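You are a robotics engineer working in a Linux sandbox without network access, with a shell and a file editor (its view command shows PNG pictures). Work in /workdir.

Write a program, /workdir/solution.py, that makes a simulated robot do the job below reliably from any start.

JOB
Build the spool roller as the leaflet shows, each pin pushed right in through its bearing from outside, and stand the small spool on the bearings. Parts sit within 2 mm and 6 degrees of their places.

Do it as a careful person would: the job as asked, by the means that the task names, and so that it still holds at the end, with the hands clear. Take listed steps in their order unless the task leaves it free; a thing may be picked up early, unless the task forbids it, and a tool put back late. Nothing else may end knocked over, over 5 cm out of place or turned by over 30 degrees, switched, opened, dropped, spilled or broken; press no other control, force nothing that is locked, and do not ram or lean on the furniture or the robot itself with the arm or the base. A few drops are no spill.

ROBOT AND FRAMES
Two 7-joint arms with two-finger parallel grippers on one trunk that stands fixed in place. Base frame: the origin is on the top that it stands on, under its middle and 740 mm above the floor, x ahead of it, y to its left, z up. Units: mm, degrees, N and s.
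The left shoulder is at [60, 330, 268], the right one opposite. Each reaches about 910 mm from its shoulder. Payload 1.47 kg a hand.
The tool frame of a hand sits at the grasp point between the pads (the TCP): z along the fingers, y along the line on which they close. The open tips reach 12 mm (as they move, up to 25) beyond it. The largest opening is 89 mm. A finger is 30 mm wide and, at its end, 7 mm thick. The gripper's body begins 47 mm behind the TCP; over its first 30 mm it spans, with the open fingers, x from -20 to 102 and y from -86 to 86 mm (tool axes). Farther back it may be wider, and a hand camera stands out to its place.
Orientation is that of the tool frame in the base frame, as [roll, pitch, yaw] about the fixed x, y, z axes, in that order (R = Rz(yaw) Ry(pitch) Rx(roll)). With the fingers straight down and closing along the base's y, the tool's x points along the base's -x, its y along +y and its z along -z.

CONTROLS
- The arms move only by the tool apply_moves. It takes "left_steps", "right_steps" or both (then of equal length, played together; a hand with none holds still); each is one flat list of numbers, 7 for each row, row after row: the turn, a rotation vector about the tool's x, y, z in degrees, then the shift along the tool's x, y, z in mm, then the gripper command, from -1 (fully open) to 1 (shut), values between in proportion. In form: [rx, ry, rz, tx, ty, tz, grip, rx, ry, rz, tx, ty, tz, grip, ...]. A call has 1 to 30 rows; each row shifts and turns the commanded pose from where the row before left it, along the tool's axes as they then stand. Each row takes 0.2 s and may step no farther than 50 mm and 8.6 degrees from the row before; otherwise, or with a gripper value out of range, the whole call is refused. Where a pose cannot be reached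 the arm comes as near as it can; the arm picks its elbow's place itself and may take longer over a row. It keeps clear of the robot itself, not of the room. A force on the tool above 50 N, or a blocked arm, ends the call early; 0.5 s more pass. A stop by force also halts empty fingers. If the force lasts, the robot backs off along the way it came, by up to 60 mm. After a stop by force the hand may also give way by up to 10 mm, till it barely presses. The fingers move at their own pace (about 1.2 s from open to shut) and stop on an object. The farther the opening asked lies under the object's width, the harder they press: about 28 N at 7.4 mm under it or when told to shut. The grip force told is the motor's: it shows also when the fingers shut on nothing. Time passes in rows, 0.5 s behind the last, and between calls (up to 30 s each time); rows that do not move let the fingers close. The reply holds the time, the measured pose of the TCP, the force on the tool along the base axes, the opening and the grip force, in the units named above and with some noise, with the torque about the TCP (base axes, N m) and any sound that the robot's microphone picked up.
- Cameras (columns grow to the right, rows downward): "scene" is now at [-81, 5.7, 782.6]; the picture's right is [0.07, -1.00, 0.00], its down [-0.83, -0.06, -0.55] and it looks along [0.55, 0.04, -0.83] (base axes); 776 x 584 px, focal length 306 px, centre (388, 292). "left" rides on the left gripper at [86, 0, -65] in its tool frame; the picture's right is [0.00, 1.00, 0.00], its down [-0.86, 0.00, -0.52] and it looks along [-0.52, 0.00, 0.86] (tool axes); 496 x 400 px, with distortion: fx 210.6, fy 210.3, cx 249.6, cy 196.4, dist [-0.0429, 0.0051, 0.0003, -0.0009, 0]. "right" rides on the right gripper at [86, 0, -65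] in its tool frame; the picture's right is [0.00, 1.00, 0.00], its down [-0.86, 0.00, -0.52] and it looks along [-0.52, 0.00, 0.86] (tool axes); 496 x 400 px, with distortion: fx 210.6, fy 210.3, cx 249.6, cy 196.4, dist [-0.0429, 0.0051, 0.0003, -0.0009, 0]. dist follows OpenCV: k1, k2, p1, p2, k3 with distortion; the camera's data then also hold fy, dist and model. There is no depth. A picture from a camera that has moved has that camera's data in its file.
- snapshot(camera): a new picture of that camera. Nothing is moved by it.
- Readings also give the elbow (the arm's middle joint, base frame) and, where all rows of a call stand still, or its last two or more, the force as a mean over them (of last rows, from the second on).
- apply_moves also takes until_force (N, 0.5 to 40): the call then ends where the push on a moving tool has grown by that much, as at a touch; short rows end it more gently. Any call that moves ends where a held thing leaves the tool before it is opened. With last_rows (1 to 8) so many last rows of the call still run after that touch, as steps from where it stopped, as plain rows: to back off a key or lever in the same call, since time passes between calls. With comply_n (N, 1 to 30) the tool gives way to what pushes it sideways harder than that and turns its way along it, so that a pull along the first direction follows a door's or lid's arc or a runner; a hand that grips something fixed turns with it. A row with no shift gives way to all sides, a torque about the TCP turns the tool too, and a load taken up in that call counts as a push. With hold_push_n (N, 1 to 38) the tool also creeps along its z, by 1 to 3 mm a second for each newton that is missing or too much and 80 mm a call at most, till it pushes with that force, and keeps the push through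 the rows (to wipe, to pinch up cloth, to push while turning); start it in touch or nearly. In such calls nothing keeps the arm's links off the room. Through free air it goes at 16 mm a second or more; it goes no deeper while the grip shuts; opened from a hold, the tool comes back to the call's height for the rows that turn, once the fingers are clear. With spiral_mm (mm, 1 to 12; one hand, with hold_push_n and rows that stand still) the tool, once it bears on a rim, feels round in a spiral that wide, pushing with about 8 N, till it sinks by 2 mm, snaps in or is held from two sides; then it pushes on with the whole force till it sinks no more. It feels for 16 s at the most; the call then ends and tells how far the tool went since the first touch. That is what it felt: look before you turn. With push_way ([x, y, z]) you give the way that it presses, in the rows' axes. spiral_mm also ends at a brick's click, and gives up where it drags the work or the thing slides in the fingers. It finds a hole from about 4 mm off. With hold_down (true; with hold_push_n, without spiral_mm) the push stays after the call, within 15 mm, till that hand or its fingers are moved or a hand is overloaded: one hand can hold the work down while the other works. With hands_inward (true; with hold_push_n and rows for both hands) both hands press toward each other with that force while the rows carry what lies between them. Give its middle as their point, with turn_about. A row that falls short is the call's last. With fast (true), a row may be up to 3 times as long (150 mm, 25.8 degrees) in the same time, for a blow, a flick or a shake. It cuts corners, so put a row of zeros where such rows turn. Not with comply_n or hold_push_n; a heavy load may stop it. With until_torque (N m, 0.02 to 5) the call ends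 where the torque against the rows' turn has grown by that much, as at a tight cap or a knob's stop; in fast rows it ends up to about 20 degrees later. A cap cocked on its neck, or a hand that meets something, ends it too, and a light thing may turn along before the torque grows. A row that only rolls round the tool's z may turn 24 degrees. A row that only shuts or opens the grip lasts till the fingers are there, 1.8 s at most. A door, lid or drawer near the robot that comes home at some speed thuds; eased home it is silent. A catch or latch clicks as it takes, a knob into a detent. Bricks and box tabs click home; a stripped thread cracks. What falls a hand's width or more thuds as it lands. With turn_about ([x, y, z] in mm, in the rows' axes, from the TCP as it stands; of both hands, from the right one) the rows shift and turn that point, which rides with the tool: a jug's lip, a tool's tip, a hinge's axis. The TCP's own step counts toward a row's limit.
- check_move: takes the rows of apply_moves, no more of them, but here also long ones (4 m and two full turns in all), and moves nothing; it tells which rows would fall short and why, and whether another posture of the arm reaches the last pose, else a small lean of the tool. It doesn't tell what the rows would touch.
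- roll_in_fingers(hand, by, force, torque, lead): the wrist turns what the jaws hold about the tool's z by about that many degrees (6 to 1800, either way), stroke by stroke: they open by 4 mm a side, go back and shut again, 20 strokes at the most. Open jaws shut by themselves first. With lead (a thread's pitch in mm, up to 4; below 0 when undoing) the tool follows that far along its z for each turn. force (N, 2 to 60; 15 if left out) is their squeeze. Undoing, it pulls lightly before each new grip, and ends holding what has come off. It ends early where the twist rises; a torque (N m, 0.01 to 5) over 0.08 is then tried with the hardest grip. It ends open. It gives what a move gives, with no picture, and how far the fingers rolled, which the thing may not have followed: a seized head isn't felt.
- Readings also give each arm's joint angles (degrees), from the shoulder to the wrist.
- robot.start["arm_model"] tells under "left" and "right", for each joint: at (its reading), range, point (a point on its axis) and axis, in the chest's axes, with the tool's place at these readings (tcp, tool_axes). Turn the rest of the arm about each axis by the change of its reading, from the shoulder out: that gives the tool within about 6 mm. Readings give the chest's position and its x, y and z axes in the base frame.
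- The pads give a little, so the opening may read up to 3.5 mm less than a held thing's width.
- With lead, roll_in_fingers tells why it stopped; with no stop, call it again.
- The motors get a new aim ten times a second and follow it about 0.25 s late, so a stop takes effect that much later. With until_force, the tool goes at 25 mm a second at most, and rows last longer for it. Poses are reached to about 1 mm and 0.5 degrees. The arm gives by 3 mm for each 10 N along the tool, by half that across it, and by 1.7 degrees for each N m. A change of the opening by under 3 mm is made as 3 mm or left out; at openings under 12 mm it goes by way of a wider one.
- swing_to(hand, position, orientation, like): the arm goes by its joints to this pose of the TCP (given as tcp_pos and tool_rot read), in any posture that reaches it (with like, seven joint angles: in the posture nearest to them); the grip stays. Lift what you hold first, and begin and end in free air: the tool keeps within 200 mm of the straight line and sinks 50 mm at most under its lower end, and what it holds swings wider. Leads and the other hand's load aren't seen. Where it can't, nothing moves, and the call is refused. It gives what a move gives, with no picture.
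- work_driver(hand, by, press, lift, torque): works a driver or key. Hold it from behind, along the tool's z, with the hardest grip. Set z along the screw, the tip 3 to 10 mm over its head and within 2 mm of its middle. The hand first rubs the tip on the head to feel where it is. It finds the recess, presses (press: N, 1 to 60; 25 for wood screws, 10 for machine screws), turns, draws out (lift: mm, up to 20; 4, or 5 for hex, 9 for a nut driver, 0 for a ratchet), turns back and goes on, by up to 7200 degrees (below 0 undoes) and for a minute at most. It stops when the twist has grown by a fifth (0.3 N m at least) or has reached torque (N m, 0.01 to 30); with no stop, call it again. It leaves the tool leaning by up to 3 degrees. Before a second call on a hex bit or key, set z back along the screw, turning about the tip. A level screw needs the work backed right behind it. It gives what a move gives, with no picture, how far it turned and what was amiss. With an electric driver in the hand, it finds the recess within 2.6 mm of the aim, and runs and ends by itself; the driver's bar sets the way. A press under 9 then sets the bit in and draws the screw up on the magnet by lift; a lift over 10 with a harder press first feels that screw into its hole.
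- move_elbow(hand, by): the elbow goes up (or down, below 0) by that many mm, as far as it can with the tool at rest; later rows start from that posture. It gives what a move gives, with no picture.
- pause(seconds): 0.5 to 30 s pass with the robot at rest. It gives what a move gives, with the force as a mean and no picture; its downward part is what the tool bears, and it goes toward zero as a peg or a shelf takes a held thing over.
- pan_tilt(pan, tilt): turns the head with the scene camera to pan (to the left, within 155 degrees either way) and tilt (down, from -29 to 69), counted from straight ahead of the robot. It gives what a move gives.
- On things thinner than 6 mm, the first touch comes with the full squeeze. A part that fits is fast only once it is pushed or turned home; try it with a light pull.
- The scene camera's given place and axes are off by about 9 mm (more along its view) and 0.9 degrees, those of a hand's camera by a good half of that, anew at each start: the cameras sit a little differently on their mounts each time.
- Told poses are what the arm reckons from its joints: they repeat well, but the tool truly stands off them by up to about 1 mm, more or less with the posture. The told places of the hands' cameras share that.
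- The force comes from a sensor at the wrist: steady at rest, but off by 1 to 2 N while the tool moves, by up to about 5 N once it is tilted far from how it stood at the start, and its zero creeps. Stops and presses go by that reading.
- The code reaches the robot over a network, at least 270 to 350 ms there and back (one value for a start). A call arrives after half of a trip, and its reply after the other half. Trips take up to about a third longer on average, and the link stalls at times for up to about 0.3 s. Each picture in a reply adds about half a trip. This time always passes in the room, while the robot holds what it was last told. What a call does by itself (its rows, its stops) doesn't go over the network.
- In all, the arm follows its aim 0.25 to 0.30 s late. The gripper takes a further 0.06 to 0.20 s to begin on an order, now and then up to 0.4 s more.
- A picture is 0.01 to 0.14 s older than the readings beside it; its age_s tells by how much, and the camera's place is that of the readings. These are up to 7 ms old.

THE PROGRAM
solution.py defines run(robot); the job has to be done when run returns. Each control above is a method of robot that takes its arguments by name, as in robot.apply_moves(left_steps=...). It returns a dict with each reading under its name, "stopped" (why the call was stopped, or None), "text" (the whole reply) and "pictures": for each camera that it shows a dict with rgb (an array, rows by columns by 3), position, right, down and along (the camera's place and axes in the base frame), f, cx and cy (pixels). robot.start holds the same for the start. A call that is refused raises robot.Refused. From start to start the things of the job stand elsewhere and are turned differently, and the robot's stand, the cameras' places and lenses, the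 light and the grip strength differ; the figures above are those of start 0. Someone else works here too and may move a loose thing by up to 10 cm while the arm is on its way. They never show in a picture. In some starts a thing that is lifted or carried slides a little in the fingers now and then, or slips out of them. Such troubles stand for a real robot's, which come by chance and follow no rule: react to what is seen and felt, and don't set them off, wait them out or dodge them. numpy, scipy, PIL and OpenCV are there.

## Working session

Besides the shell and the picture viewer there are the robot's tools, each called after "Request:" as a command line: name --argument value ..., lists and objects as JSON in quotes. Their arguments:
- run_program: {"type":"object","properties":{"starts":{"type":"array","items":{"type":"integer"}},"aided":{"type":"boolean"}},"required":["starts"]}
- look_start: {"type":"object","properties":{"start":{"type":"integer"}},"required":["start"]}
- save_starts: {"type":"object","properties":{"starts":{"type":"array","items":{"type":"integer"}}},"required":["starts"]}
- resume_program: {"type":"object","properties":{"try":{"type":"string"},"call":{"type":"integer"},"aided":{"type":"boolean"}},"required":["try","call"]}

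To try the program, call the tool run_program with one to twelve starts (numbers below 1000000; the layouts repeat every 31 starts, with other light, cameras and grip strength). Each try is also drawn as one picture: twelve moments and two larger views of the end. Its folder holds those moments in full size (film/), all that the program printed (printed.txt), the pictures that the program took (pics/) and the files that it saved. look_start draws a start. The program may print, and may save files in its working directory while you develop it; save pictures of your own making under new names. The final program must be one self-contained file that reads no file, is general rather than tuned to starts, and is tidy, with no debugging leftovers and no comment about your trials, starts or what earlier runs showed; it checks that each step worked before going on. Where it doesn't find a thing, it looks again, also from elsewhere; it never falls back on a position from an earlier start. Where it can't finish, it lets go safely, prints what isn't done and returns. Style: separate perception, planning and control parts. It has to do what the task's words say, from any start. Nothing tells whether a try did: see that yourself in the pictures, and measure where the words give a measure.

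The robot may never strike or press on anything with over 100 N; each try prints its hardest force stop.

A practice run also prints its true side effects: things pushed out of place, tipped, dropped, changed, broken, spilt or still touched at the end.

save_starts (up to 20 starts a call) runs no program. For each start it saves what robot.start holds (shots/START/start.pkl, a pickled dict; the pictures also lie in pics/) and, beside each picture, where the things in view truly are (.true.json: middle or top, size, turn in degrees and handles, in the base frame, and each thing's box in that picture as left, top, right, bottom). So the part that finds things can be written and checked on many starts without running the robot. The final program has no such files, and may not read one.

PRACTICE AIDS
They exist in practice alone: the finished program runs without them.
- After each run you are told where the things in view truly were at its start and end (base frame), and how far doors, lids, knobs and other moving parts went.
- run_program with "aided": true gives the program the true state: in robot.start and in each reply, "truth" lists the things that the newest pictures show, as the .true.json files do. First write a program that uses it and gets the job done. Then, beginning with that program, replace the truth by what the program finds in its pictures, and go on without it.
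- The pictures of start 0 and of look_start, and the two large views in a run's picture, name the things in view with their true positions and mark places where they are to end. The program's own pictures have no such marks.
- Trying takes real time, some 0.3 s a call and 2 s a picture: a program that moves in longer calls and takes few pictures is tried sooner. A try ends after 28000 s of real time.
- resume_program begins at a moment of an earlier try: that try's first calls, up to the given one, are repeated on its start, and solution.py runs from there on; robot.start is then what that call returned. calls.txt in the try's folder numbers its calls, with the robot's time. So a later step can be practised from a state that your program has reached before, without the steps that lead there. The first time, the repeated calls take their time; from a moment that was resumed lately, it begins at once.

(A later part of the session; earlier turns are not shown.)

Request:
run_program --starts '[46,47,48,49,50,51,53,54,55,56,57,58]'

```text
start 46: the program ran to its end; ended at 726 s after 422 calls; force stops 2, the hardest at 50 N; side effects: none; picture: runs/037_start46/film.png
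truly, at the start (base frame, mm): roller base middle [479.0, 38.0, 22.0], turned 82.0 degrees; skate bearing middle [398.0, -299.0, 21.0], turned 94.0 degrees; axle pin middle [493.0, -293.0, 11.0], turned 94.0 degrees; skate bearing middle [395.0, -243.0, 21.0], turned 94.0 degrees; axle pin middle [489.0, -237.0, 11.0], turned 94.0 degrees; skate bearing middle [391.0, -187.0, 21.0], turned 94.0 degrees; axle pin middle [476.0, -182.0, 11.0], turned 94.0 degrees; skate bearing middle [388.0, -131.0, 21.0], turned 94.0 degrees; axle pin middle [473.0, -126.0, 11.0], turned 94.0 degrees; small spool middle [447.0, 357.0, 76.0], turned 86.0 degrees; leaflet middle [191.0, 28.0, 133.0], turned 90.0 degrees; roller parts tray middle [443.0, -212.0, 9.0], turned 94.0 degrees; small spool tray middle [447.0, 357.0, 8.0], turned 86.0 degrees
truly, at the end (base frame, mm): roller base middle [480.0, 42.0, 22.0], turned -2.0 degrees; axle pin middle [438.0, 15.0, 26.0], turned 178.0 degrees; skate bearing middle [519.0, 20.0, 26.0], turned 178.0 degrees; axle pin middle [518.0, 12.0, 26.0], turned 178.0 degrees; axle pin middle [441.0, 73.0, 26.0], turned 178.0 degrees; skate bearing middle [439.0, 23.0, 25.0], turned -2.0 degrees; small spool middle [479.0, 41.0, 96.0], turned -3.0 degrees; small spool tray middle [447.0, 355.0, 8.0], turned 86.0 degrees; roller parts tray middle [443.0, -212.0, 9.0], turned 93.0 degrees
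[call 167] Setback: the pin is not where it was.
[call 338]    stop 338 stopped in row 3 (right hand): the force on the tool passed its limit at 50 N (the readings are from after the stop); the commande
[call 388]    stop 388 stopped in row 1 (right hand): the force on the tool passed its limit at 50 N (the readings are from after the stop); the commande

start 47: the program ran to its end; ended at 720 s after 404 calls; force stops 0; side effects: none; picture: runs/037_start47/film.png
truly, at the start (base frame, mm): roller base middle [505.0, -25.0, 22.0], turned 59.0 degrees; skate bearing middle [386.0, -406.0, 21.0], turned 89.0 degrees; axle pin middle [481.0, -407.0, 11.0], turned 89.0 degrees; skate bearing middle [387.0, -350.0, 21.0], turned 89.0 degrees; axle pin middle [482.0, -351.0, 11.0], turned 89.0 degrees; skate bearing middle [387.0, -294.0, 21.0], turned 89.0 degrees; axle pin middle [472.0, -295.0, 11.0], turned 89.0 degrees; skate bearing middle [388.0, -238.0, 21.0], turned 89.0 degrees; axle pin middle [473.0, -239.0, 11.0], turned 89.0 degrees; small spool middle [459.0, 216.0, 76.0], turned 71.0 degrees; small spool tray middle [459.0, 216.0, 8.0], turned 71.0 degrees; roller parts tray middle [437.0, -322.0, 9.0], turned 89.0 degrees; leaflet middle [180.0, -14.0, 133.0], turned 97.0 degrees
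truly, at the end (base frame, mm): roller base middle [532.0, -33.0, 22.0], turned 168.0 degrees; skate bearing middle [488.0, -46.0, 26.0], turned -11.0 degrees; axle pin middle [577.0, -14.0, 26.0], turned -12.0 degrees; skate bearing middle [497.0, -5.0, 26.0], turned -12.0 degrees; axle pin middle [498.0, 2.0, 26.0], turned -12.0 degrees; skate bearing middle [567.0, -62.0, 26.0], turned 168.0 degrees; axle pin middle [487.0, -54.0, 26.0], turned -12.0 degrees; axle pin middle [565.0, -69.0, 26.0], turned -12.0 degrees; small spool middle [532.0, -33.0, 96.0], turned -12.0 degrees; roller parts tray middle [437.0, -322.0, 9.0], turned 89.0 degrees; small spool tray middle [458.0, 214.0, 8.0], turned 71.0 degrees

start 48: the program ran to its end; ended at 735 s after 410 calls; force stops 1, the hardest at 50 N; side effects: none; picture: runs/037_start48/film.png
truly, at the start (base frame, mm): roller base middle [506.0, -23.0, 22.0], turned 93.0 degrees; skate bearing middle [422.0, -386.0, 21.0], turned 98.0 degrees; axle pin middle [516.0, -373.0, 11.0], turned 98.0 degrees; skate bearing middle [414.0, -330.0, 21.0], turned 98.0 degrees; axle pin middle [508.0, -317.0, 11.0], turned 98.0 degrees; skate bearing middle [406.0, -275.0, 21.0], turned 98.0 degrees; axle pin middle [490.0, -263.0, 11.0], turned 98.0 degrees; skate bearing middle [399.0, -219.0, 21.0], turned 98.0 degrees; axle pin middle [483.0, -208.0, 11.0], turned 98.0 degrees; small spool middle [492.0, 235.0, 76.0], turned 103.0 degrees; leaflet middle [204.0, -13.0, 133.0], turned 90.0 degrees; roller parts tray middle [460.0, -296.0, 9.0], turned 98.0 degrees; small spool tray middle [492.0, 235.0, 8.0], turned 103.0 degrees
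truly, at the end (base frame, mm): roller base middle [547.0, -11.0, 22.0], turned -26.0 degrees; skate bearing middle [502.0, -12.0, 26.0], turned -26.0 degrees; axle pin middle [596.0, -3.0, 26.0], turned -26.0 degrees; skate bearing middle [520.0, 25.0, 26.0], turned -26.0 degrees; axle pin middle [524.0, 31.0, 26.0], turned -26.0 degrees; skate bearing middle [573.0, -48.0, 25.0], turned 153.0 degrees; axle pin middle [498.0, -19.0, 26.0], turned -26.0 degrees; skate bearing middle [592.0, -10.0, 26.0], turned 154.0 degrees; axle pin middle [570.0, -55.0, 26.0], turned -26.0 degrees; small spool middle [547.0, -11.0, 96.0], turned -26.0 degrees; roller parts tray middle [460.0, -296.0, 9.0], turned 98.0 degrees; small spool tray middle [492.0, 234.0, 8.0], turned 103.0 degrees; leaflet middle [204.0, -13.0, 133.0], turned 90.0 degrees
[call 200]    stop 200 stopped in row 3 (right hand): the force on the tool passed its limit at 50 N (the readings are from after the stop); the commande

start 49: the program ran to its end; ended at 651 s after 348 calls; force stops 0; side effects: none; picture: runs/037_start49/film.png
truly, at the start (base frame, mm): roller base middle [490.0, 68.0, 22.0], turned 78.0 degrees; skate bearing middle [397.0, -284.0, 21.0], turned 86.0 degrees; axle pin middle [492.0, -291.0, 11.0], turned 86.0 degrees; skate bearing middle [401.0, -229.0, 21.0], turned 86.0 degrees; axle pin middle [495.0, -235.0, 11.0], turned 86.0 degrees; skate bearing middle [404.0, -173.0, 21.0], turned 86.0 degrees; axle pin middle [489.0, -178.0, 11.0], turned 86.0 degrees; skate bearing middle [408.0, -117.0, 21.0], turned 86.0 degrees; axle pin middle [493.0, -122.0, 11.0], turned 86.0 degrees; small spool middle [487.0, 324.0, 76.0], turned 65.0 degrees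; leaflet middle [183.0, 38.0, 133.0], turned 96.0 degrees; roller parts tray middle [452.0, -204.0, 9.0], turned 86.0 degrees; small spool tray middle [487.0, 324.0, 8.0], turned 65.0 degrees
truly, at the end (base frame, mm): roller base middle [490.0, 68.0, 22.0], turned 78.0 degrees; skate bearing middle [397.0, -284.0, 21.0], turned 86.0 degrees; axle pin middle [492.0, -291.0, 11.0], turned 86.0 degrees; skate bearing middle [401.0, -229.0, 21.0], turned 86.0 degrees; axle pin middle [495.0, -235.0, 11.0], turned 86.0 degrees; skate bearing middle [404.0, -173.0, 21.0], turned 86.0 degrees; axle pin middle [489.0, -178.0, 11.0], turned 86.0 degrees; skate bearing middle [408.0, -117.0, 21.0], turned 86.0 degrees; axle pin middle [493.0, -122.0, 11.0], turned 86.0 degrees; small spool middle [487.0, 324.0, 76.0], turned 65.0 degrees; small spool tray middle [487.0, 324.0, 8.0], turned 65.0 degrees; roller parts tray middle [452.0, -204.0, 9.0], turned 86.0 degrees
[call 26] Setback: the right camera does not show the fingers well.
[call 42] Setback: the right camera does not show the fingers well.
[call 58] Setback: the right camera does not show the fingers well.
[call 74] Setback: the right camera does not show the fingers well.
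[call 90] Setback: the right camera does not show the fingers well.
[call 106] Setback: the right camera does not show the fingers well.
[call 122] Setback: the right camera does not show the fingers well.
[call 138] Setback: the right camera does not show the fingers well.
[call 154] Setback: the right camera does not show the fingers well.
[call 170] Setback: the right camera does not show the fingers well.
[call 186] Setback: the right camera does not show the fingers well.
[call 202] Setback: the right camera does not show the fingers well.
[call 218] Setback: the right camera does not show the fingers well.
[call 234] Setback: the right camera does not show the fingers well.
[call 250] Setback: the right camera does not show the fingers well.
[call 266] Setback: the right camera does not show the fingers well.
[call 282] Setback: the right camera does not show the fingers well.
[call 298] Setback: the right camera does not show the fingers well.
[call 314] Setback: the right camera does not show the fingers well.
[call 330] Setback: the right camera does not show the fingers well.
[call 346] Setback: the right camera does not show the fingers well.
[call 346] Not done: too much went wrong. 4 bearings, 4 pins and the spool are not in place.

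start 50: the program ran to its end; ended at 686 s after 387 calls; force stops 1, the hardest at 50 N; side effects: none; picture: runs/037_start50/film.png
truly, at the start (base frame, mm): roller base middle [482.0, 66.0, 22.0], turned 110.0 degrees; skate bearing middle [389.0, -293.0, 21.0], turned 85.0 degrees; axle pin middle [484.0, -300.0, 11.0], turned 85.0 degrees; skate bearing middle [394.0, -237.0, 21.0], turned 85.0 degrees; axle pin middle [488.0, -245.0, 11.0], turned 85.0 degrees; skate bearing middle [398.0, -181.0, 21.0], turned 85.0 degrees; axle pin middle [483.0, -188.0, 11.0], turned 85.0 degrees; skate bearing middle [403.0, -125.0, 21.0], turned 85.0 degrees; axle pin middle [487.0, -132.0, 11.0], turned 85.0 degrees; small spool middle [485.0, 339.0, 76.0], turned 73.0 degrees; leaflet middle [181.0, 43.0, 133.0], turned 88.0 degrees; roller parts tray middle [446.0, -213.0, 9.0], turned 85.0 degrees; small spool tray middle [485.0, 339.0, 8.0], turned 73.0 degrees
truly, at the end (base frame, mm): roller base middle [487.0, 28.0, 22.0], turned 32.0 degrees; axle pin middle [468.0, -17.0, 26.0], turned -148.0 degrees; skate bearing middle [532.0, 31.0, 25.0], turned 32.0 degrees; axle pin middle [536.0, 25.0, 26.0], turned -148.0 degrees; axle pin middle [438.0, 31.0, 26.0], turned -148.0 degrees; skate bearing middle [464.0, -11.0, 26.0], turned 32.0 degrees; axle pin middle [507.0, 73.0, 26.0], turned -148.0 degrees; small spool middle [487.0, 27.0, 96.0], turned 32.0 degrees; small spool tray middle [485.0, 338.0, 8.0], turned 73.0 degrees; roller parts tray middle [453.0, -213.0, 9.0], turned 86.0 degrees
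[call 302]    stop 302 stopped in row 3 (right hand): the force on the tool passed its limit at 50 N (the readings are from after the stop); the commande

start 51: the program ran to its end; ended at 1043 s after 598 calls; force stops 0; side effects: none; picture: runs/037_start51/film.png
truly, at the start (base frame, mm): roller base middle [512.0, -11.0, 22.0], turned 76.0 degrees; skate bearing middle [403.0, -386.0, 21.0], turned 85.0 degrees; axle pin middle [497.0, -395.0, 11.0], turned 85.0 degrees; skate bearing middle [408.0, -330.0, 21.0], turned 85.0 degrees; axle pin middle [502.0, -339.0, 11.0], turned 85.0 degrees; skate bearing middle [413.0, -275.0, 21.0], turned 85.0 degrees; axle pin middle [497.0, -282.0, 11.0], turned 85.0 degrees; skate bearing middle [418.0, -219.0, 21.0], turned 85.0 degrees; axle pin middle [502.0, -226.0, 11.0], turned 85.0 degrees; small spool middle [459.0, 255.0, 76.0], turned 97.0 degrees; roller parts tray middle [460.0, -307.0, 9.0], turned 85.0 degrees; leaflet middle [209.0, -46.0, 133.0], turned 98.0 degrees; small spool tray middle [459.0, 255.0, 8.0], turned 97.0 degrees
truly, at the end (base frame, mm): roller base middle [503.0, -25.0, 22.0], turned -29.0 degrees; skate bearing middle [457.0, -24.0, 26.0], turned -29.0 degrees; axle pin middle [551.0, -19.0, 26.0], turned -29.0 degrees; skate bearing middle [478.0, 12.0, 26.0], turned -29.0 degrees; axle pin middle [481.0, 19.0, 26.0], turned -29.0 degrees; skate bearing middle [528.0, -62.0, 26.0], turned 151.0 degrees; axle pin middle [453.0, -31.0, 26.0], turned -29.0 degrees; skate bearing middle [548.0, -26.0, 26.0], turned 151.0 degrees; axle pin middle [524.0, -69.0, 26.0], turned -29.0 degrees; small spool middle [503.0, -25.0, 96.0], turned -29.0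 degrees; roller parts tray middle [460.0, -307.0, 9.0], turned 85.0 degrees; small spool tray middle [460.0, 255.0, 8.0], turned 98.0 degrees
[call 470] Setback: a pin is not found.

start 53: the program ran to its end; ended at 442 s after 244 calls; force stops 0; side effects: none; picture: runs/037_start53/film.png
truly, at the start (base frame, mm): roller base middle [445.0, -80.0, 22.0], turned 97.0 degrees; skate bearing middle [399.0, -407.0, 21.0], turned 90.0 degrees; axle pin middle [494.0, -407.0, 11.0], turned 90.0 degrees; skate bearing middle [399.0, -351.0, 21.0], turned 90.0 degrees; axle pin middle [494.0, -351.0, 11.0], turned 90.0 degrees; skate bearing middle [399.0, -295.0, 21.0], turned 90.0 degrees; axle pin middle [484.0, -295.0, 11.0], turned 90.0 degrees; skate bearing middle [400.0, -239.0, 21.0], turned 90.0 degrees; axle pin middle [485.0, -239.0, 11.0], turned 90.0 degrees; small spool middle [481.0, 257.0, 76.0], turned 68.0 degrees; roller parts tray middle [449.0, -323.0, 9.0], turned 90.0 degrees; leaflet middle [179.0, -23.0, 133.0], turned 92.0 degrees; small spool tray middle [481.0, 257.0, 8.0], turned 68.0 degrees
truly, at the end (base frame, mm): roller base middle [611.0, -158.0, 22.0], turned 93.0 degrees; skate bearing middle [450.0, -146.0, 4.0], turned 8.0 degrees; axle pin middle [568.0, -120.0, 26.0], turned 91.0 degrees; skate bearing middle [462.0, -180.0, 4.0], turned -145.0 degrees; axle pin middle [494.0, -351.0, 11.0], turned 90.0 degrees; skate bearing middle [291.0, 100.0, 4.0], turned 174.0 degrees; axle pin middle [484.0, -295.0, 11.0], turned 90.0 degrees; skate bearing middle [587.0, -119.0, 25.0], turned -85.0 degrees; axle pin middle [484.0, -239.0, 11.0], turned 90.0 degrees; small spool middle [481.0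, 257.0, 76.0], turned 68.0 degrees; small spool tray middle [481.0, 257.0, 8.0], turned 68.0 degrees; roller parts tray middle [449.0, -323.0, 9.0], turned 90.0 degrees
[call 203] Setback: the base is not where it was.
[call 217] Setback: the right arm finds no way to where it is needed.
[call 218] Setback: the right arm finds no way to where it is needed.
[call 219] Setback: the right arm finds no way to where it is needed.
[call 220] Setback: the right arm finds no way to where it is needed.
[call 221] Setback: the right arm finds no way to where it is needed.
[call 222] Setback: the right arm finds no way to where it is needed.
[call 223] Setback: the right arm finds no way to where it is needed.
[call 224] Setback: the right arm finds no way to where it is needed.
[call 225] Setback: the right arm finds no way to where it is needed.
[call 226] Setback: the right arm finds no way to where it is needed.
[call 227] Setback: the right arm finds no way to where it is needed.
[call 228] Setback: the right arm finds no way to where it is needed.
[call 229] Setback: the right arm finds no way to where it is needed.
[call 230] Setback: the right arm finds no way to where it is needed.
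[call 231] Setback: the right arm finds no way to where it is needed.
[call 232] Setback: the right arm finds no way to where it is needed.
[call 233] Setback: the right arm finds no way to where it is needed.
[call 234] Setback: the right arm finds no way to where it is needed.
[call 235] Setback: the right arm finds no way to where it is needed.
[call 236] Setback: the right arm finds no way to where it is needed.
[call 236] Not done: too much went wrong. 0 bearings, 4 pins and the spool are not in place.

start 54: the program ran to its end; ended at 725 s after 416 calls; force stops 0; side effects: none; picture: runs/037_start54/film.png
truly, at the start (base frame, mm): roller base middle [514.0, -28.0, 22.0], turned 56.0 degrees; skate bearing middle [408.0, -411.0, 21.0], turned 95.0 degrees; axle pin middle [503.0, -403.0, 11.0], turned 95.0 degrees; skate bearing middle [403.0, -355.0, 21.0], turned 95.0 degrees; axle pin middle [498.0, -347.0, 11.0], turned 95.0 degrees; skate bearing middle [399.0, -299.0, 21.0], turned 95.0 degrees; axle pin middle [483.0, -292.0, 11.0], turned 95.0 degrees; skate bearing middle [394.0, -244.0, 21.0], turned 95.0 degrees; axle pin middle [478.0, -236.0, 11.0], turned 95.0 degrees; small spool middle [480.0, 244.0, 76.0], turned 108.0 degrees; leaflet middle [196.0, -31.0, 133.0], turned 81.0 degrees; roller parts tray middle [451.0, -323.0, 9.0], turned 95.0 degrees; small spool tray middle [480.0, 244.0, 8.0], turned 108.0 degrees
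truly, at the end (base frame, mm): roller base middle [515.0, -29.0, 22.0], turned 148.0 degrees; axle pin middle [564.0, -26.0, 26.0], turned -32.0 degrees; skate bearing middle [492.0, 9.0, 26.0], turned -32.0 degrees; axle pin middle [496.0, 16.0, 26.0], turned -32.0 degrees; skate bearing middle [538.0, -68.0, 25.0], turned 148.0 degrees; axle pin middle [466.0, -32.0, 26.0], turned -32.0 degrees; skate bearing middle [560.0, -33.0, 26.0], turned -32.0 degrees; axle pin middle [534.0, -74.0, 26.0], turned -32.0 degrees; small spool middle [515.0, -30.0, 96.0], turned -31.0 degrees; roller parts tray middle [451.0, -323.0, 9.0], turned 95.0 degrees; small spool tray middle [480.0, 244.0, 8.0], turned 108.0 degrees

start 55: the program crashed; ended at 806 s after 486 calls; force stops 0; side effects: none; picture: runs/037_start55/film.png
truly, at the start (base frame, mm): roller base middle [470.0, -21.0, 22.0], turned 73.0 degrees; skate bearing middle [407.0, -392.0, 21.0], turned 91.0 degrees; axle pin middle [502.0, -389.0, 11.0], turned 91.0 degrees; skate bearing middle [406.0, -336.0, 21.0], turned 91.0 degrees; axle pin middle [501.0, -333.0, 11.0], turned 91.0 degrees; skate bearing middle [404.0, -280.0, 21.0], turned 91.0 degrees; axle pin middle [489.0, -278.0, 11.0], turned 91.0 degrees; skate bearing middle [403.0, -224.0, 21.0], turned 91.0 degrees; axle pin middle [488.0, -222.0, 11.0], turned 91.0 degrees; small spool middle [447.0, 247.0, 76.0], turned 96.0 degrees; leaflet middle [202.0, -24.0, 133.0], turned 98.0 degrees; roller parts tray middle [455.0, -306.0, 9.0], turned 91.0 degrees; small spool tray middle [447.0, 247.0, 8.0], turned 96.0 degrees
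truly, at the end (base frame, mm): roller base middle [463.0, -76.0, 22.0], turned 3.0 degrees; skate bearing middle [502.0, -53.0, 25.0], turned -177.0 degrees; axle pin middle [425.0, -106.0, 26.0], turned -177.0 degrees; skate bearing middle [504.0, -94.0, 26.0], turned -177.0 degrees; axle pin middle [504.0, -102.0, 26.0], turned -177.0 degrees; skate bearing middle [422.0, -56.0, 25.0], turned 3.0 degrees; axle pin middle [486.0, -278.0, 11.0], turned 92.0 degrees; skate bearing middle [424.0, -99.0, 26.0], turned 3.0 degrees; axle pin middle [491.0, -252.0, 11.0], turned 100.0 degrees; small spool middle [447.0, 247.0, 76.0], turned 96.0 degrees; roller parts tray middle [450.0, -306.0, 9.0], turned 92.0 degrees; leaflet middle [202.0, -24.0, 133.0], turned 98.0 degrees; small spool tray middle [447.0, 247.0, 8.0], turned 96.0 degrees
in()
    ~~~~~~~~~~~~~~~~~^^
  File "solution.py", line 1925, in fit_next_pin
    arm = self.holder() or self.fetch_pin([side for side in vacant if vacant[side]])
                           ~~~~~~~~~~~~~~^^^^^^^^^^^^^^^^^^^^^^^^^^^^^^^^^^^^^^^^^^^
  File "solution.py", line 2150, in f
    print('==',name,[x for x in a if isinstance(x,(tuple,list))],'t',self.link.reply['time_s'],'call',_c[0]);return old(self,*a,**k)
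                                                                                                                    ~~~^^^^^^^^^^^^^
  File "solution.py", line 1935, in fetch_pin
    return self.fetch_stray(PINS, pin_holds, wanted)
           ~~~~~~~~~~~~~~~~^^^^^^^^^^^^^^^^^^^^^^^^^
  File "solution.py", line 2150, in f
    print('==',name,[x for x in a if isinstance(x,(tuple,list))],'t',self.link.reply['time_s'],'call',_c[0]);return old(self,*a,**k)
                                                                                                                    ~~~^^^^^^^^^^^^^
  File "solution.py", line 1789, in fetch_stray
    state = self.find_stray(part)
  File "solution.py", line 2150, in f
    print('==',name,[x for x in a if isinstance(x,(tuple,list))],'t',self.link.reply['time_s'],'call',_c[0]);return old(self,*a,**k)
                                                                                                                    ~~~^^^^^^^^^^^^^
  File "solution.py", line 1736, in find_stray
    LOG('suspects', np.array([[fit[0], *fit[1]] for fit in suspects]))
    ~~~^^^^^^^^^^^^^^^^^^^^^^^^^^^^^^^^^^^^^^^^^^^^^^^^^^^^^^^^^^^^^^^
  File "solution.py", line 2144, in LOG
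    print(f'   [p{_n[0]}]',*map(f,a))
    ~~~~~^^^^^^^^^^^^^^^^^^^^^^^^^^^^
  File "solution.py", line 2140, in f
    if isinstance(x,np.ndarray): return str(six(x) if x.shape==(4,4) else x.round(2))
                                            ~~~^^^
  File "solution.py", line 2131, in six
    def six(T): return np.r_[T[:3,3],rotation_vector(T)].round(2)
                                     ~~~~~~~~~~~~~~~^^^
  File "solution.py", line 43, in rotation_vector
    return Rotation.from_matrix(pose[:3, :3]).as_rotvec(degrees=True)
           ~~~~~~~~~~~~~~~~~~~~^^^^^^^^^^^^^^
  File "scipy/spatial/transform/_rotation.pyx", line 1143, in scipy.spatial.transform._rotation.Rotation.from_matrix
ValueError: Non-positive determinant (left-handed or null coordinate frame) in rotation matrix 0: [[   0.66  489.68  -99.44]
 [   0.78  414.38 -122.3 ]
 [   0.74  495.04 -113.95]].

start 56: the program ran to its end; ended at 572 s after 336 calls; force stops 0; side effects: none; picture: runs/037_start56/film.png
truly, at the start (base frame, mm): roller base middle [517.0, 155.0, 22.0], turned 97.0 degrees; skate bearing middle [401.0, -197.0, 21.0], turned 86.0 degrees; axle pin middle [495.0, -204.0, 11.0], turned 86.0 degrees; skate bearing middle [405.0, -141.0, 21.0], turned 86.0 degrees; axle pin middle [499.0, -148.0, 11.0], turned 86.0 degrees; skate bearing middle [408.0, -85.0, 21.0], turned 86.0 degrees; axle pin middle [493.0, -91.0, 11.0], turned 86.0 degrees; skate bearing middle [412.0, -30.0, 21.0], turned 86.0 degrees; axle pin middle [497.0, -35.0, 11.0], turned 86.0 degrees; small spool middle [478.0, 419.0, 76.0], turned 114.0 degrees; leaflet middle [229.0, 141.0, 133.0], turned 92.0 degrees; roller parts tray middle [456.0, -117.0, 9.0], turned 86.0 degrees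; small spool tray middle [478.0, 419.0, 8.0], turned 114.0 degrees
truly, at the end (base frame, mm): roller base middle [541.0, 135.0, 22.0], turned 43.0 degrees; axle pin middle [462.0, -172.0, 11.0], turned 110.0 degrees; axle pin middle [497.0, -35.0, 11.0], turned 86.0 degrees; small spool middle [478.0, 419.0, 76.0], turned 114.0 degrees; small spool tray middle [478.0, 419.0, 8.0], turned 114.0 degrees; leaflet middle [229.0, 141.0, 133.0], turned 92.0 degrees; roller parts tray middle [456.0, -117.0, 9.0], turned 86.0 degrees
[call 200]    stop 200 stopped in row 3 (right hand): the arm was blocked; the commanded pose is now the measured one
[call 229]    stop 229 stopped in row 3 (right hand): the arm was blocked; the commanded pose is now the measured one
[call 282]    stop 282 stopped in row 3 (right hand): the arm was blocked; the commanded pose is now the measured one
[call 288] Setback: the right arm finds no way to where it is needed.
[call 292] Setback: the right arm finds no way to where it is needed.
[call 296] Setback: the right arm finds no way to where it is needed.
[call 300] Setback: the right arm finds no way to where it is needed.
[call 304] Setback: the right arm finds no way to where it is needed.
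[call 308] Setback: the right arm finds no way to where it is needed.
[call 312] Setback: the right arm finds no way to where it is needed.
[call 326] Setback: the pin is not where it was.
[call 333] Not done: a pin does not go right in. 0 bearings, 3 pins and the spool are not in place.

start 57: the program crashed; ended at 280 s after 161 calls; force stops 0; side effects: none; picture: runs/037_start57/film.png
truly, at the start (base frame, mm): roller base middle [515.0, 77.0, 22.0], turned 101.0 degrees; skate bearing middle [419.0, -306.0, 21.0], turned 94.0 degrees; axle pin middle [514.0, -300.0, 11.0], turned 94.0 degrees; skate bearing middle [415.0, -250.0, 21.0], turned 94.0 degrees; axle pin middle [510.0, -244.0, 11.0], turned 94.0 degrees; skate bearing middle [411.0, -194.0, 21.0], turned 94.0 degrees; axle pin middle [496.0, -189.0, 11.0], turned 94.0 degrees; skate bearing middle [408.0, -139.0, 21.0], turned 94.0 degrees; axle pin middle [492.0, -133.0, 11.0], turned 94.0 degrees; small spool middle [457.0, 369.0, 76.0], turned 64.0 degrees; leaflet middle [209.0, 75.0, 133.0], turned 88.0 degrees; roller parts tray middle [463.0, -219.0, 9.0], turned 94.0 degrees; small spool tray middle [457.0, 369.0, 8.0], turned 64.0 degrees
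truly, at the end (base frame, mm): roller base middle [515.0, 76.0, 22.0], turned 165.0 degrees; skate bearing middle [419.0, -306.0, 21.0], turned 94.0 degrees; axle pin middle [514.0, -300.0, 11.0], turned 94.0 degrees; skate bearing middle [415.0, -250.0, 21.0], turned 94.0 degrees; axle pin middle [510.0, -244.0, 11.0], turned 94.0 degrees; skate bearing middle [482.0, 107.0, 25.0], turned -15.0 degrees; axle pin middle [496.0, -189.0, 11.0], turned 94.0 degrees; skate bearing middle [471.0, 66.0, 25.0], turned -15.0 degrees; axle pin middle [492.0, -133.0, 11.0], turned 94.0 degrees; small spool middle [457.0, 369.0, 76.0], turned 64.0 degrees; leaflet middle [209.0, 75.0, 133.0], turned 88.0 degrees; roller parts tray middle [463.0, -219.0, 9.0], turned 94.0 degrees; small spool tray middle [457.0, 369.0, 8.0], turned 64.0 degrees
                                     ~~~^^^^^^^^^^^^^
  File "solution.py", line 1890, in fit_bearing
    arm, bench = self.holder() or self.fetch_bearing(), self.bench
                                  ~~~~~~~~~~~~~~~~~~^^
  File "solution.py", line 2150, in f
    print('==',name,[x for x in a if isinstance(x,(tuple,list))],'t',self.link.reply['time_s'],'call',_c[0]);return old(self,*a,**k)
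                                                                                                                    ~~~^^^^^^^^^^^^^
  File "solution.py", line 1874, in fetch_bearing
    return self.fetch_stray(BEARINGS, bearing_holds, OWN_SIDE)
           ~~~~~~~~~~~~~~~~^^^^^^^^^^^^^^^^^^^^^^^^^^^^^^^^^^^
  File "solution.py", line 2150, in f
    print('==',name,[x for x in a if isinstance(x,(tuple,list))],'t',self.link.reply['time_s'],'call',_c[0]);return old(self,*a,**k)
                                                                                                                    ~~~^^^^^^^^^^^^^
  File "solution.py", line 1789, in fetch_stray
    state = self.find_stray(part)
  File "solution.py", line 2150, in f
    print('==',name,[x for x in a if isinstance(x,(tuple,list))],'t',self.link.reply['time_s'],'call',_c[0]);return old(self,*a,**k)
                                                                                                                    ~~~^^^^^^^^^^^^^
  File "solution.py", line 1736, in find_stray
    LOG('suspects', np.array([[fit[0], *fit[1]] for fit in suspects]))
    ~~~^^^^^^^^^^^^^^^^^^^^^^^^^^^^^^^^^^^^^^^^^^^^^^^^^^^^^^^^^^^^^^^
  File "solution.py", line 2144, in LOG
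    print(f'   [p{_n[0]}]',*map(f,a))
    ~~~~~^^^^^^^^^^^^^^^^^^^^^^^^^^^^
  File "solution.py", line 2140, in f
    if isinstance(x,np.ndarray): return str(six(x) if x.shape==(4,4) else x.round(2))
                                            ~~~^^^
  File "solution.py", line 2131, in six
    def six(T): return np.r_[T[:3,3],rotation_vector(T)].round(2)
                                     ~~~~~~~~~~~~~~~^^^
  File "solution.py", line 43, in rotation_vector
    return Rotation.from_matrix(pose[:3, :3]).as_rotvec(degrees=True)
           ~~~~~~~~~~~~~~~~~~~~^^^^^^^^^^^^^^
  File "scipy/spatial/transform/_rotation.pyx", line 1143, in scipy.spatial.transform._rotation.Rotation.from_matrix
ValueError: Non-positive determinant (left-handed or null coordinate frame) in rotation matrix 0: [[   0.25  378.47  367.26]
 [   0.28  540.01  -74.38]
 [   0.38  409.44 -139.13]].

start 58: the program ran to its end; ended at 1099 s after 617 calls; force stops 0; side effects: none; picture: runs/037_start58/film.png
truly, at the start (base frame, mm): roller base middle [473.0, 55.0, 22.0], turned 105.0 degrees; skate bearing middle [414.0, -292.0, 21.0], turned 90.0 degrees; axle pin middle [509.0, -292.0, 11.0], turned 90.0 degrees; skate bearing middle [415.0, -236.0, 21.0], turned 90.0 degrees; axle pin middle [510.0, -236.0, 11.0], turned 90.0 degrees; skate bearing middle [415.0, -180.0, 21.0], turned 90.0 degrees; axle pin middle [500.0, -180.0, 11.0], turned 90.0 degrees; skate bearing middle [415.0, -124.0, 21.0], turned 90.0 degrees; axle pin middle [500.0, -124.0, 11.0], turned 90.0 degrees; small spool middle [486.0, 354.0, 76.0], turned 92.0 degrees; leaflet middle [221.0, 39.0, 133.0], turned 83.0 degrees; roller parts tray middle [465.0, -208.0, 9.0], turned 90.0 degrees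; small spool tray middle [486.0, 354.0, 8.0], turned 92.0 degrees
truly, at the end (base frame, mm): roller base middle [472.0, 33.0, 22.0], turned 179.0 degrees; skate bearing middle [512.0, 53.0, 26.0], turned 179.0 degrees; axle pin middle [431.0, 6.0, 26.0], turned 179.0 degrees; skate bearing middle [511.0, 12.0, 26.0], turned 179.0 degrees; axle pin middle [511.0, 4.0, 26.0], turned 179.0 degrees; skate bearing middle [432.0, 56.0, 25.0], turned -1.0 degrees; axle pin middle [432.0, 63.0, 26.0], turned 179.0 degrees; skate bearing middle [431.0, 14.0, 26.0], turned -1.0 degrees; axle pin middle [513.0, 61.0, 26.0], turned 179.0 degrees; small spool middle [472.0, 33.0, 96.0], turned -1.0 degrees; small spool tray middle [485.0, 354.0, 8.0], turned 92.0 degrees; roller parts tray middle [464.0, -208.0, 9.0], turned 90.0 degrees
[call 26] Setback: the right camera does not show the fingers well.
[call 42] Setback: the right camera does not show the fingers well.
[call 58] Setback: the right camera does not show the fingers well.
[call 74] Setback: the right camera does not show the fingers well.
[call 90] Setback: the right camera does not show the fingers well.
[call 106] Setback: the right camera does not show the fingers well.
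[call 122] Setback: the right camera does not show the fingers well.
[call 138] Setback: the right camera does not show the fingers well.
[call 154] Setback: the right camera does not show the fingers well.
[call 170] Setback: the right camera does not show the fingers well.
[call 186] Setback: the right camera does not show the fingers well.
[call 202] Setback: the right camera does not show the fingers well.
[call 218] Setback: the right camera does not show the fingers well.
[call 234] Setback: the right camera does not show the fingers well.
```

```bash
cd /workdir && sed -i 's/if x.shape==(4,4) else/if x.shape==(4,4) and (x[3]==(0,0,0,1)).all() else/' dev/dbg.py && grep mount runs/037_start49/log.txt | head -15; grep mount runs/037_start58/log.txt | sed -n '14,18p;190,230p' | head -24; cat dev/v3.py
```

```text
   [p3] mount 0.82 [-0.78 -1.75  4.   -0.13 -0.01 -0.04]
   [p4] mount 0.82 [-0.78 -1.75  4.   -0.13 -0.01 -0.04]
   [p4] mount 0.80 [-0.79 -1.8   4.09 -0.14 -0.08 -0.1 ]
   [p5] mount 0.40 [ 1.23 -3.59  6.88  0.6   0.12 -0.27]
   [p6] mount 0.40 [ 1.23 -3.59  6.88  0.6   0.12 -0.27]
   [p6] mount 0.74 [-11.66   1.76  14.61   0.81  -0.09   0.18]
   [p7] mount 0.40 [ 1.23 -3.59  6.88  0.6   0.12 -0.27]
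   [p7] mount 0.74 [-11.66   1.76  14.61   0.81  -0.09   0.18]
   [p7] mount 0.16 [-8.7   4.11  6.42  0.22  0.06 -0.36]
   [p8] mount 0.40 [ 1.23 -3.59  6.88  0.6   0.12 -0.27]
   [p8] mount 0.74 [-11.66   1.76  14.61   0.81  -0.09   0.18]
   [p8] mount 0.16 [-8.7   4.11  6.42  0.22  0.06 -0.36]
   [p8] mount 0.41 [-8.1  -1.54 -3.48  0.49  0.29 -0.96]
   [p9] mount 0.40 [ 1.23 -3.59  6.88  0.6   0.12 -0.27]
   [p9] mount 0.74 [-11.66   1.76  14.61   0.81  -0.09   0.18]
   [p9] mount 0.16 [-0.04  4.7   2.18  0.46 -0.2  -0.55]
   [p9] mount 0.73 [-1.92  5.95  6.15  0.78  0.17 -1.22]
   [p9] mount 0.49 [-1.91  5.68 -7.17  1.46 -0.18 -1.53]
   [p9] mount 0.15 [-2.13  6.57  8.24  0.2   0.11 -0.38]
   [p9] mount 0.63 [-1.9   5.31  3.59  1.99  0.25 -1.74]
   [p68] mount 0.53 [ 1.09  5.18  6.98 -1.97 -0.37  0.52]
   [p68] mount 0.56 [ 1.75  4.39  4.51 -0.57  0.12 -0.03]
   [p68] mount 0.43 [ -1.72   6.12 -10.38   1.07   0.13  -1.18]
   [p68] mount 0.64 [-2.11  6.39  7.12  0.46 -0.   -0.6 ]
   [p69] mount 0.53 [ 1.09  5.18  6.98 -1.97 -0.37  0.52]
   [p69] mount 0.56 [ 1.75  4.39  4.51 -0.57  0.12 -0.03]
   [p69] mount 0.43 [ -1.72   6.12 -10.38   1.07   0.13  -1.18]
   [p69] mount 0.64 [-2.11  6.39  7.12  0.46 -0.   -0.6 ]
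   [p69] mount 0.40 [ 2.82  2.73 -2.34  3.01  0.08 -2.28]
   [p70] mount 0.51 [ 1.06  5.19  6.97 -1.96 -0.39  0.53]
   [p71] mount 0.51 [ 1.06  5.19  6.97 -1.96 -0.39  0.53]
   [p71] mount 0.47 [ 1.01  4.73  5.07 -0.5   0.11 -0.32]
   [p72] mount 0.51 [ 1.06  5.19  6.97 -1.96 -0.39  0.53]
   [p72] mount 0.47 [ 1.01  4.73  5.07 -0.5   0.11 -0.32]
   [p72] mount 0.45 [ -1.86   5.83 -10.75   1.37  -0.07  -1.42]
   [p73] mount 0.51 [ 1.06  5.19  6.97 -1.96 -0.39  0.53]
   [p73] mount 0.47 [ 1.01  4.73  5.07 -0.5   0.11 -0.32]
   [p73] mount 0.45 [ -1.86   5.83 -10.75   1.37  -0.07  -1.42]
   [p73] mount 0.62 [-2.1   6.36  7.09  0.49  0.01 -0.62]
exec(open('/workdir/dev/view.py').read())
ims=[]
for a in sys.argv[2:]:
    r,n=a.split(':')[:2]; d=pickle.load(open(f'/workdir/runs/{r}/p{int(n):03d}.pkl','rb'))
    im=d['data']['rgb'][...,::-1]
    if a.count(':')>1:
        x0,y0,x1,y1=map(int,a.split(':')[2].split(','));im=im[y0:y1,x0:x1]
    s=760/im.shape[1]*2/int(sys.argv[1])
    ims.append(cv2.resize(im,None,fx=s,fy=s,interpolation=cv2.INTER_CUBIC))
mont(ims,int(sys.argv[1]))
```

```bash
cd /workdir && python dev/v3.py 3 037_start49:5 037_start49:6 037_start49:7 037_start58:5 037_start58:6 037_start58:7
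```

```text
(no output)
```

View /workdir/pics/m.png

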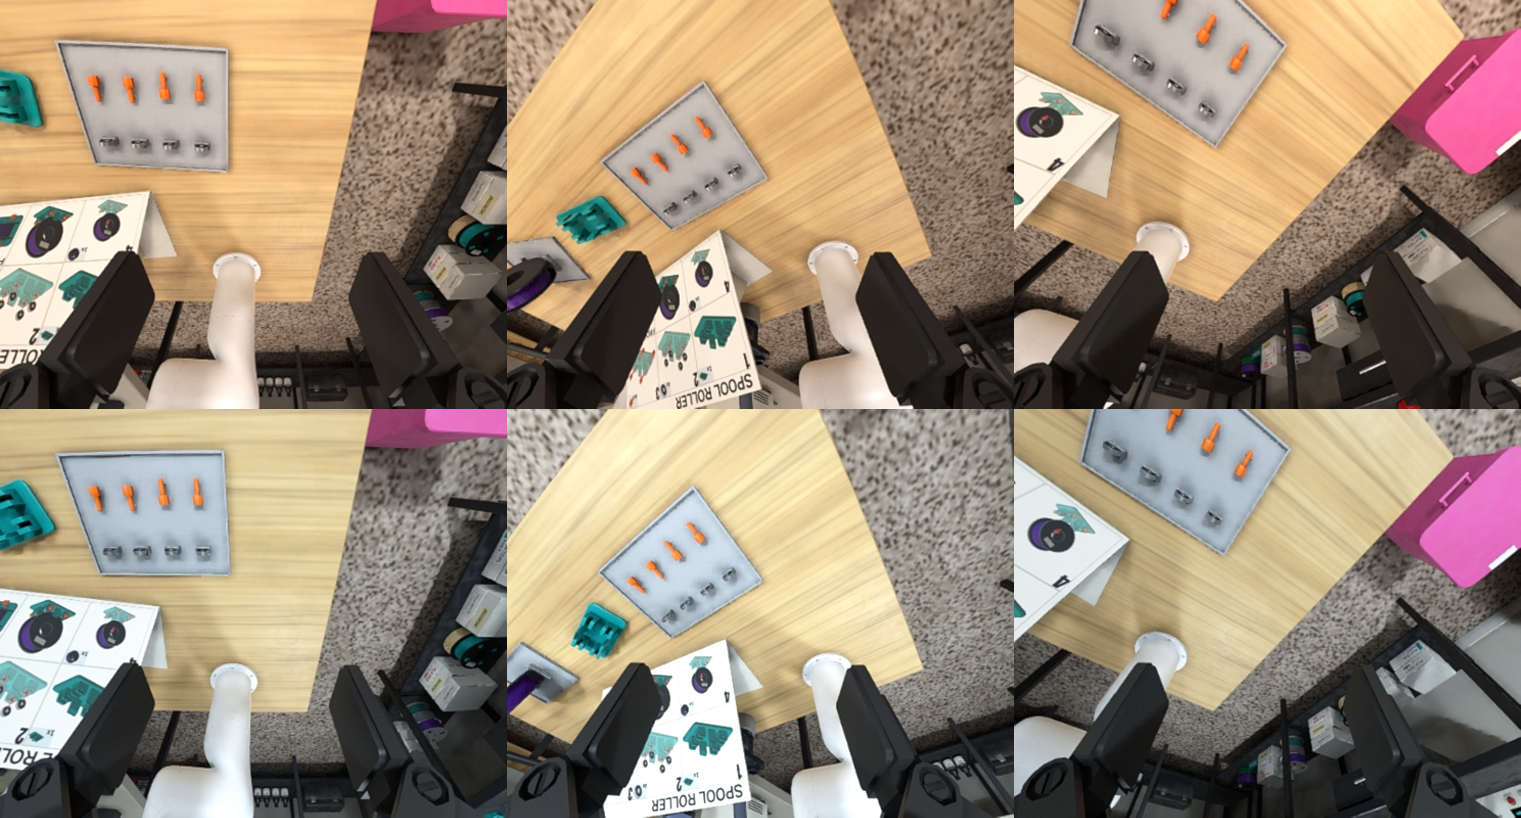

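```bash
cd /workdir && grep -n "== fetch_pin" runs/037_start53/log.txt | head -2; awk '/== fetch_pin/{f=1} f' runs/037_start53/log.txt | grep -v "racked\|pocket\|teal in" | head -60 | sed 's/  */ /g' | cut -c1-200; grep "work pose" runs/037_start53/log.txt
```

```text
143:== fetch_pin [['left', 'right']] t 279.4 call 169
== fetch_pin [['left', 'right']] t 279.4 call 169
 [p29] route right [ 457.19 -323.57 200. 180. -0.05 -0. ] [ 121.79 21.47 -125.04 133.72 20.13 60.57 -15.39] [40 0]
 [p30] TRAY_KIND 0.96 0.98 [ 446.97 -323.87 -1.22 0.01 0.2 90.04]
 [p30] route right [ 470.31 -407.16 95.9 0.79 180. 0. ] [ 64.12 9.17 -74.62 138.02 13.74 40.33 159.63] [0 0]
 [p31] grasp [ 0.27 -0.24 0. 0.3 -0.2 0.06] 14.80 [-0.6 0.2 0.3]
== fit_pin [(-1, -1)] t 303.7 call 181
 [p31] route right [ 403.21 -164.13 94.35 127.46 -126.95 0.27] [ 25.97 -3.66 -0.06 145.74 -0.33 37.96 115.92] [ 90 150]
 [p31] route right [ 403.21 -164.13 94.35 127.46 -126.95 0.27] [ 138.55 9.38 -111.9 145.41 13.6 38.94 105.48] [ 0 40]
 [p32] BASE_KIND 0.90 0.90 [442.16 -81.55 -1.79 -0.15 0.42 0.44]
 [p32] route left [401.99 -19.59 91.62 114.74 115.8 -22.9 ] [ 48.97 9.58 -6.38 134.42 41.34 26.71 97.55] [ 0 40]
 [p33] BASE_KIND 0.93 0.86 [441.76 -82.62 -1.16 -0.01 0.34 0.96]
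 [p33] held pin 0.15 [0. 0. 1. 0. 3.5 0. ] -0.47
 [p33] pin in 0 0 14.51 [12.33 0.1 -0.36 -0.06 -0.01 -0.04] [-0.9 0.02 0.09]
 [p34] BASE_KIND 0.90 0.92 [438.92 -97.03 -1.37 0.13 0.26 5.94]
Setback: the base is not where it was.
== recover [] t 341.9 call 203
== inspect [] t 344.9 call 204
 [p34] route left [440. 300. 340. 180. 0. 0.] [ 4.47 -18.93 0.01 117.68 0.01 81.25 4.5 ] [0 0]
 [p34] route right [ 409.08 -100.13 115. 179.76 9.33 0. ] [ 33.42 0.04 -0.01 137.26 0. 42.69 27.44] [150 150]
 [p34] route right [ 468.76 -93.92 115. 9.33 -179.76 -0. ] [ 30.07 9.21 -0.03 125.71 0.01 45.07 -155.93] [ 0 90]
 [p34] route right [ 409.08 -100.13 115. 179.76 9.33 0. ] [122.43 8.89 -89.34 136.96 12.94 43.66 17.7 ] [ 0 40]
 [p35] BASE_KIND 0.18 -0.00 [ 410.42 -144.56 -0.41 0.06 -0.08 55.7 ]
 [p35] BASE_KIND 0.34 0.68 [298.07 -47.85 -0.18 0.02 0.03 160.59]
== survey [] t 356.0 call 212
 [p35] route right [ 540. -380. 340. 180. 0. 0.] [ 76.24 10.13 -88.73 97.45 10.21 82.43 -13.85] [40 0]
 [p36] base 0.51 [ 731.88 -520. 0. 0. 0. 1.79]
Setback: the right arm finds no way to where it is needed.
== recover [] t 364.0 call 217
== inspect [] t 367.8 call 218
Setback: the right arm finds no way to where it is needed.
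== recover [] t 367.8 call 218
== inspect [] t 370.7 call 219
Setback: the right arm finds no way to where it is needed.
== recover [] t 370.7 call 219
== inspect [] t 373.6 call 220
Setback: the right arm finds no way to where it is needed.
== recover [] t 373.6 call 220
== inspect [] t 376.5 call 221
Setback: the right arm finds no way to where it is needed.
== recover [] t 376.5 call 221
== inspect [] t 379.4 call 222
Setback: the right arm finds no way to where it is needed.
== recover [] t 379.4 call 222
== inspect [] t 382.3 call 223
Setback: the right arm finds no way to where it is needed.
== recover [] t 382.3 call 223
== inspect [] t 385.3 call 224
Setback: the right arm finds no way to where it is needed.
== recover [] t 385.3 call 224
== inspect [] t 388.3 call 225
Setback: the right arm finds no way to where it is needed.
== recover [] t 388.3 call 225
== inspect [] t 391.1 call 226
Setback: the right arm finds no way to where it is needed.
== recover [] t 391.1 call 226
== inspect [] t 394.0 call 227
Setback: the right arm finds no way to where it is needed.
== recover [] t 394.0 call 227
== inspect [] t 396.9 call 228
Setback: the right arm finds no way to where it is needed.
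   [p7] work pose -inf 28.05 [443.21 -81.08   0.     0.     0.     0.  ]
```

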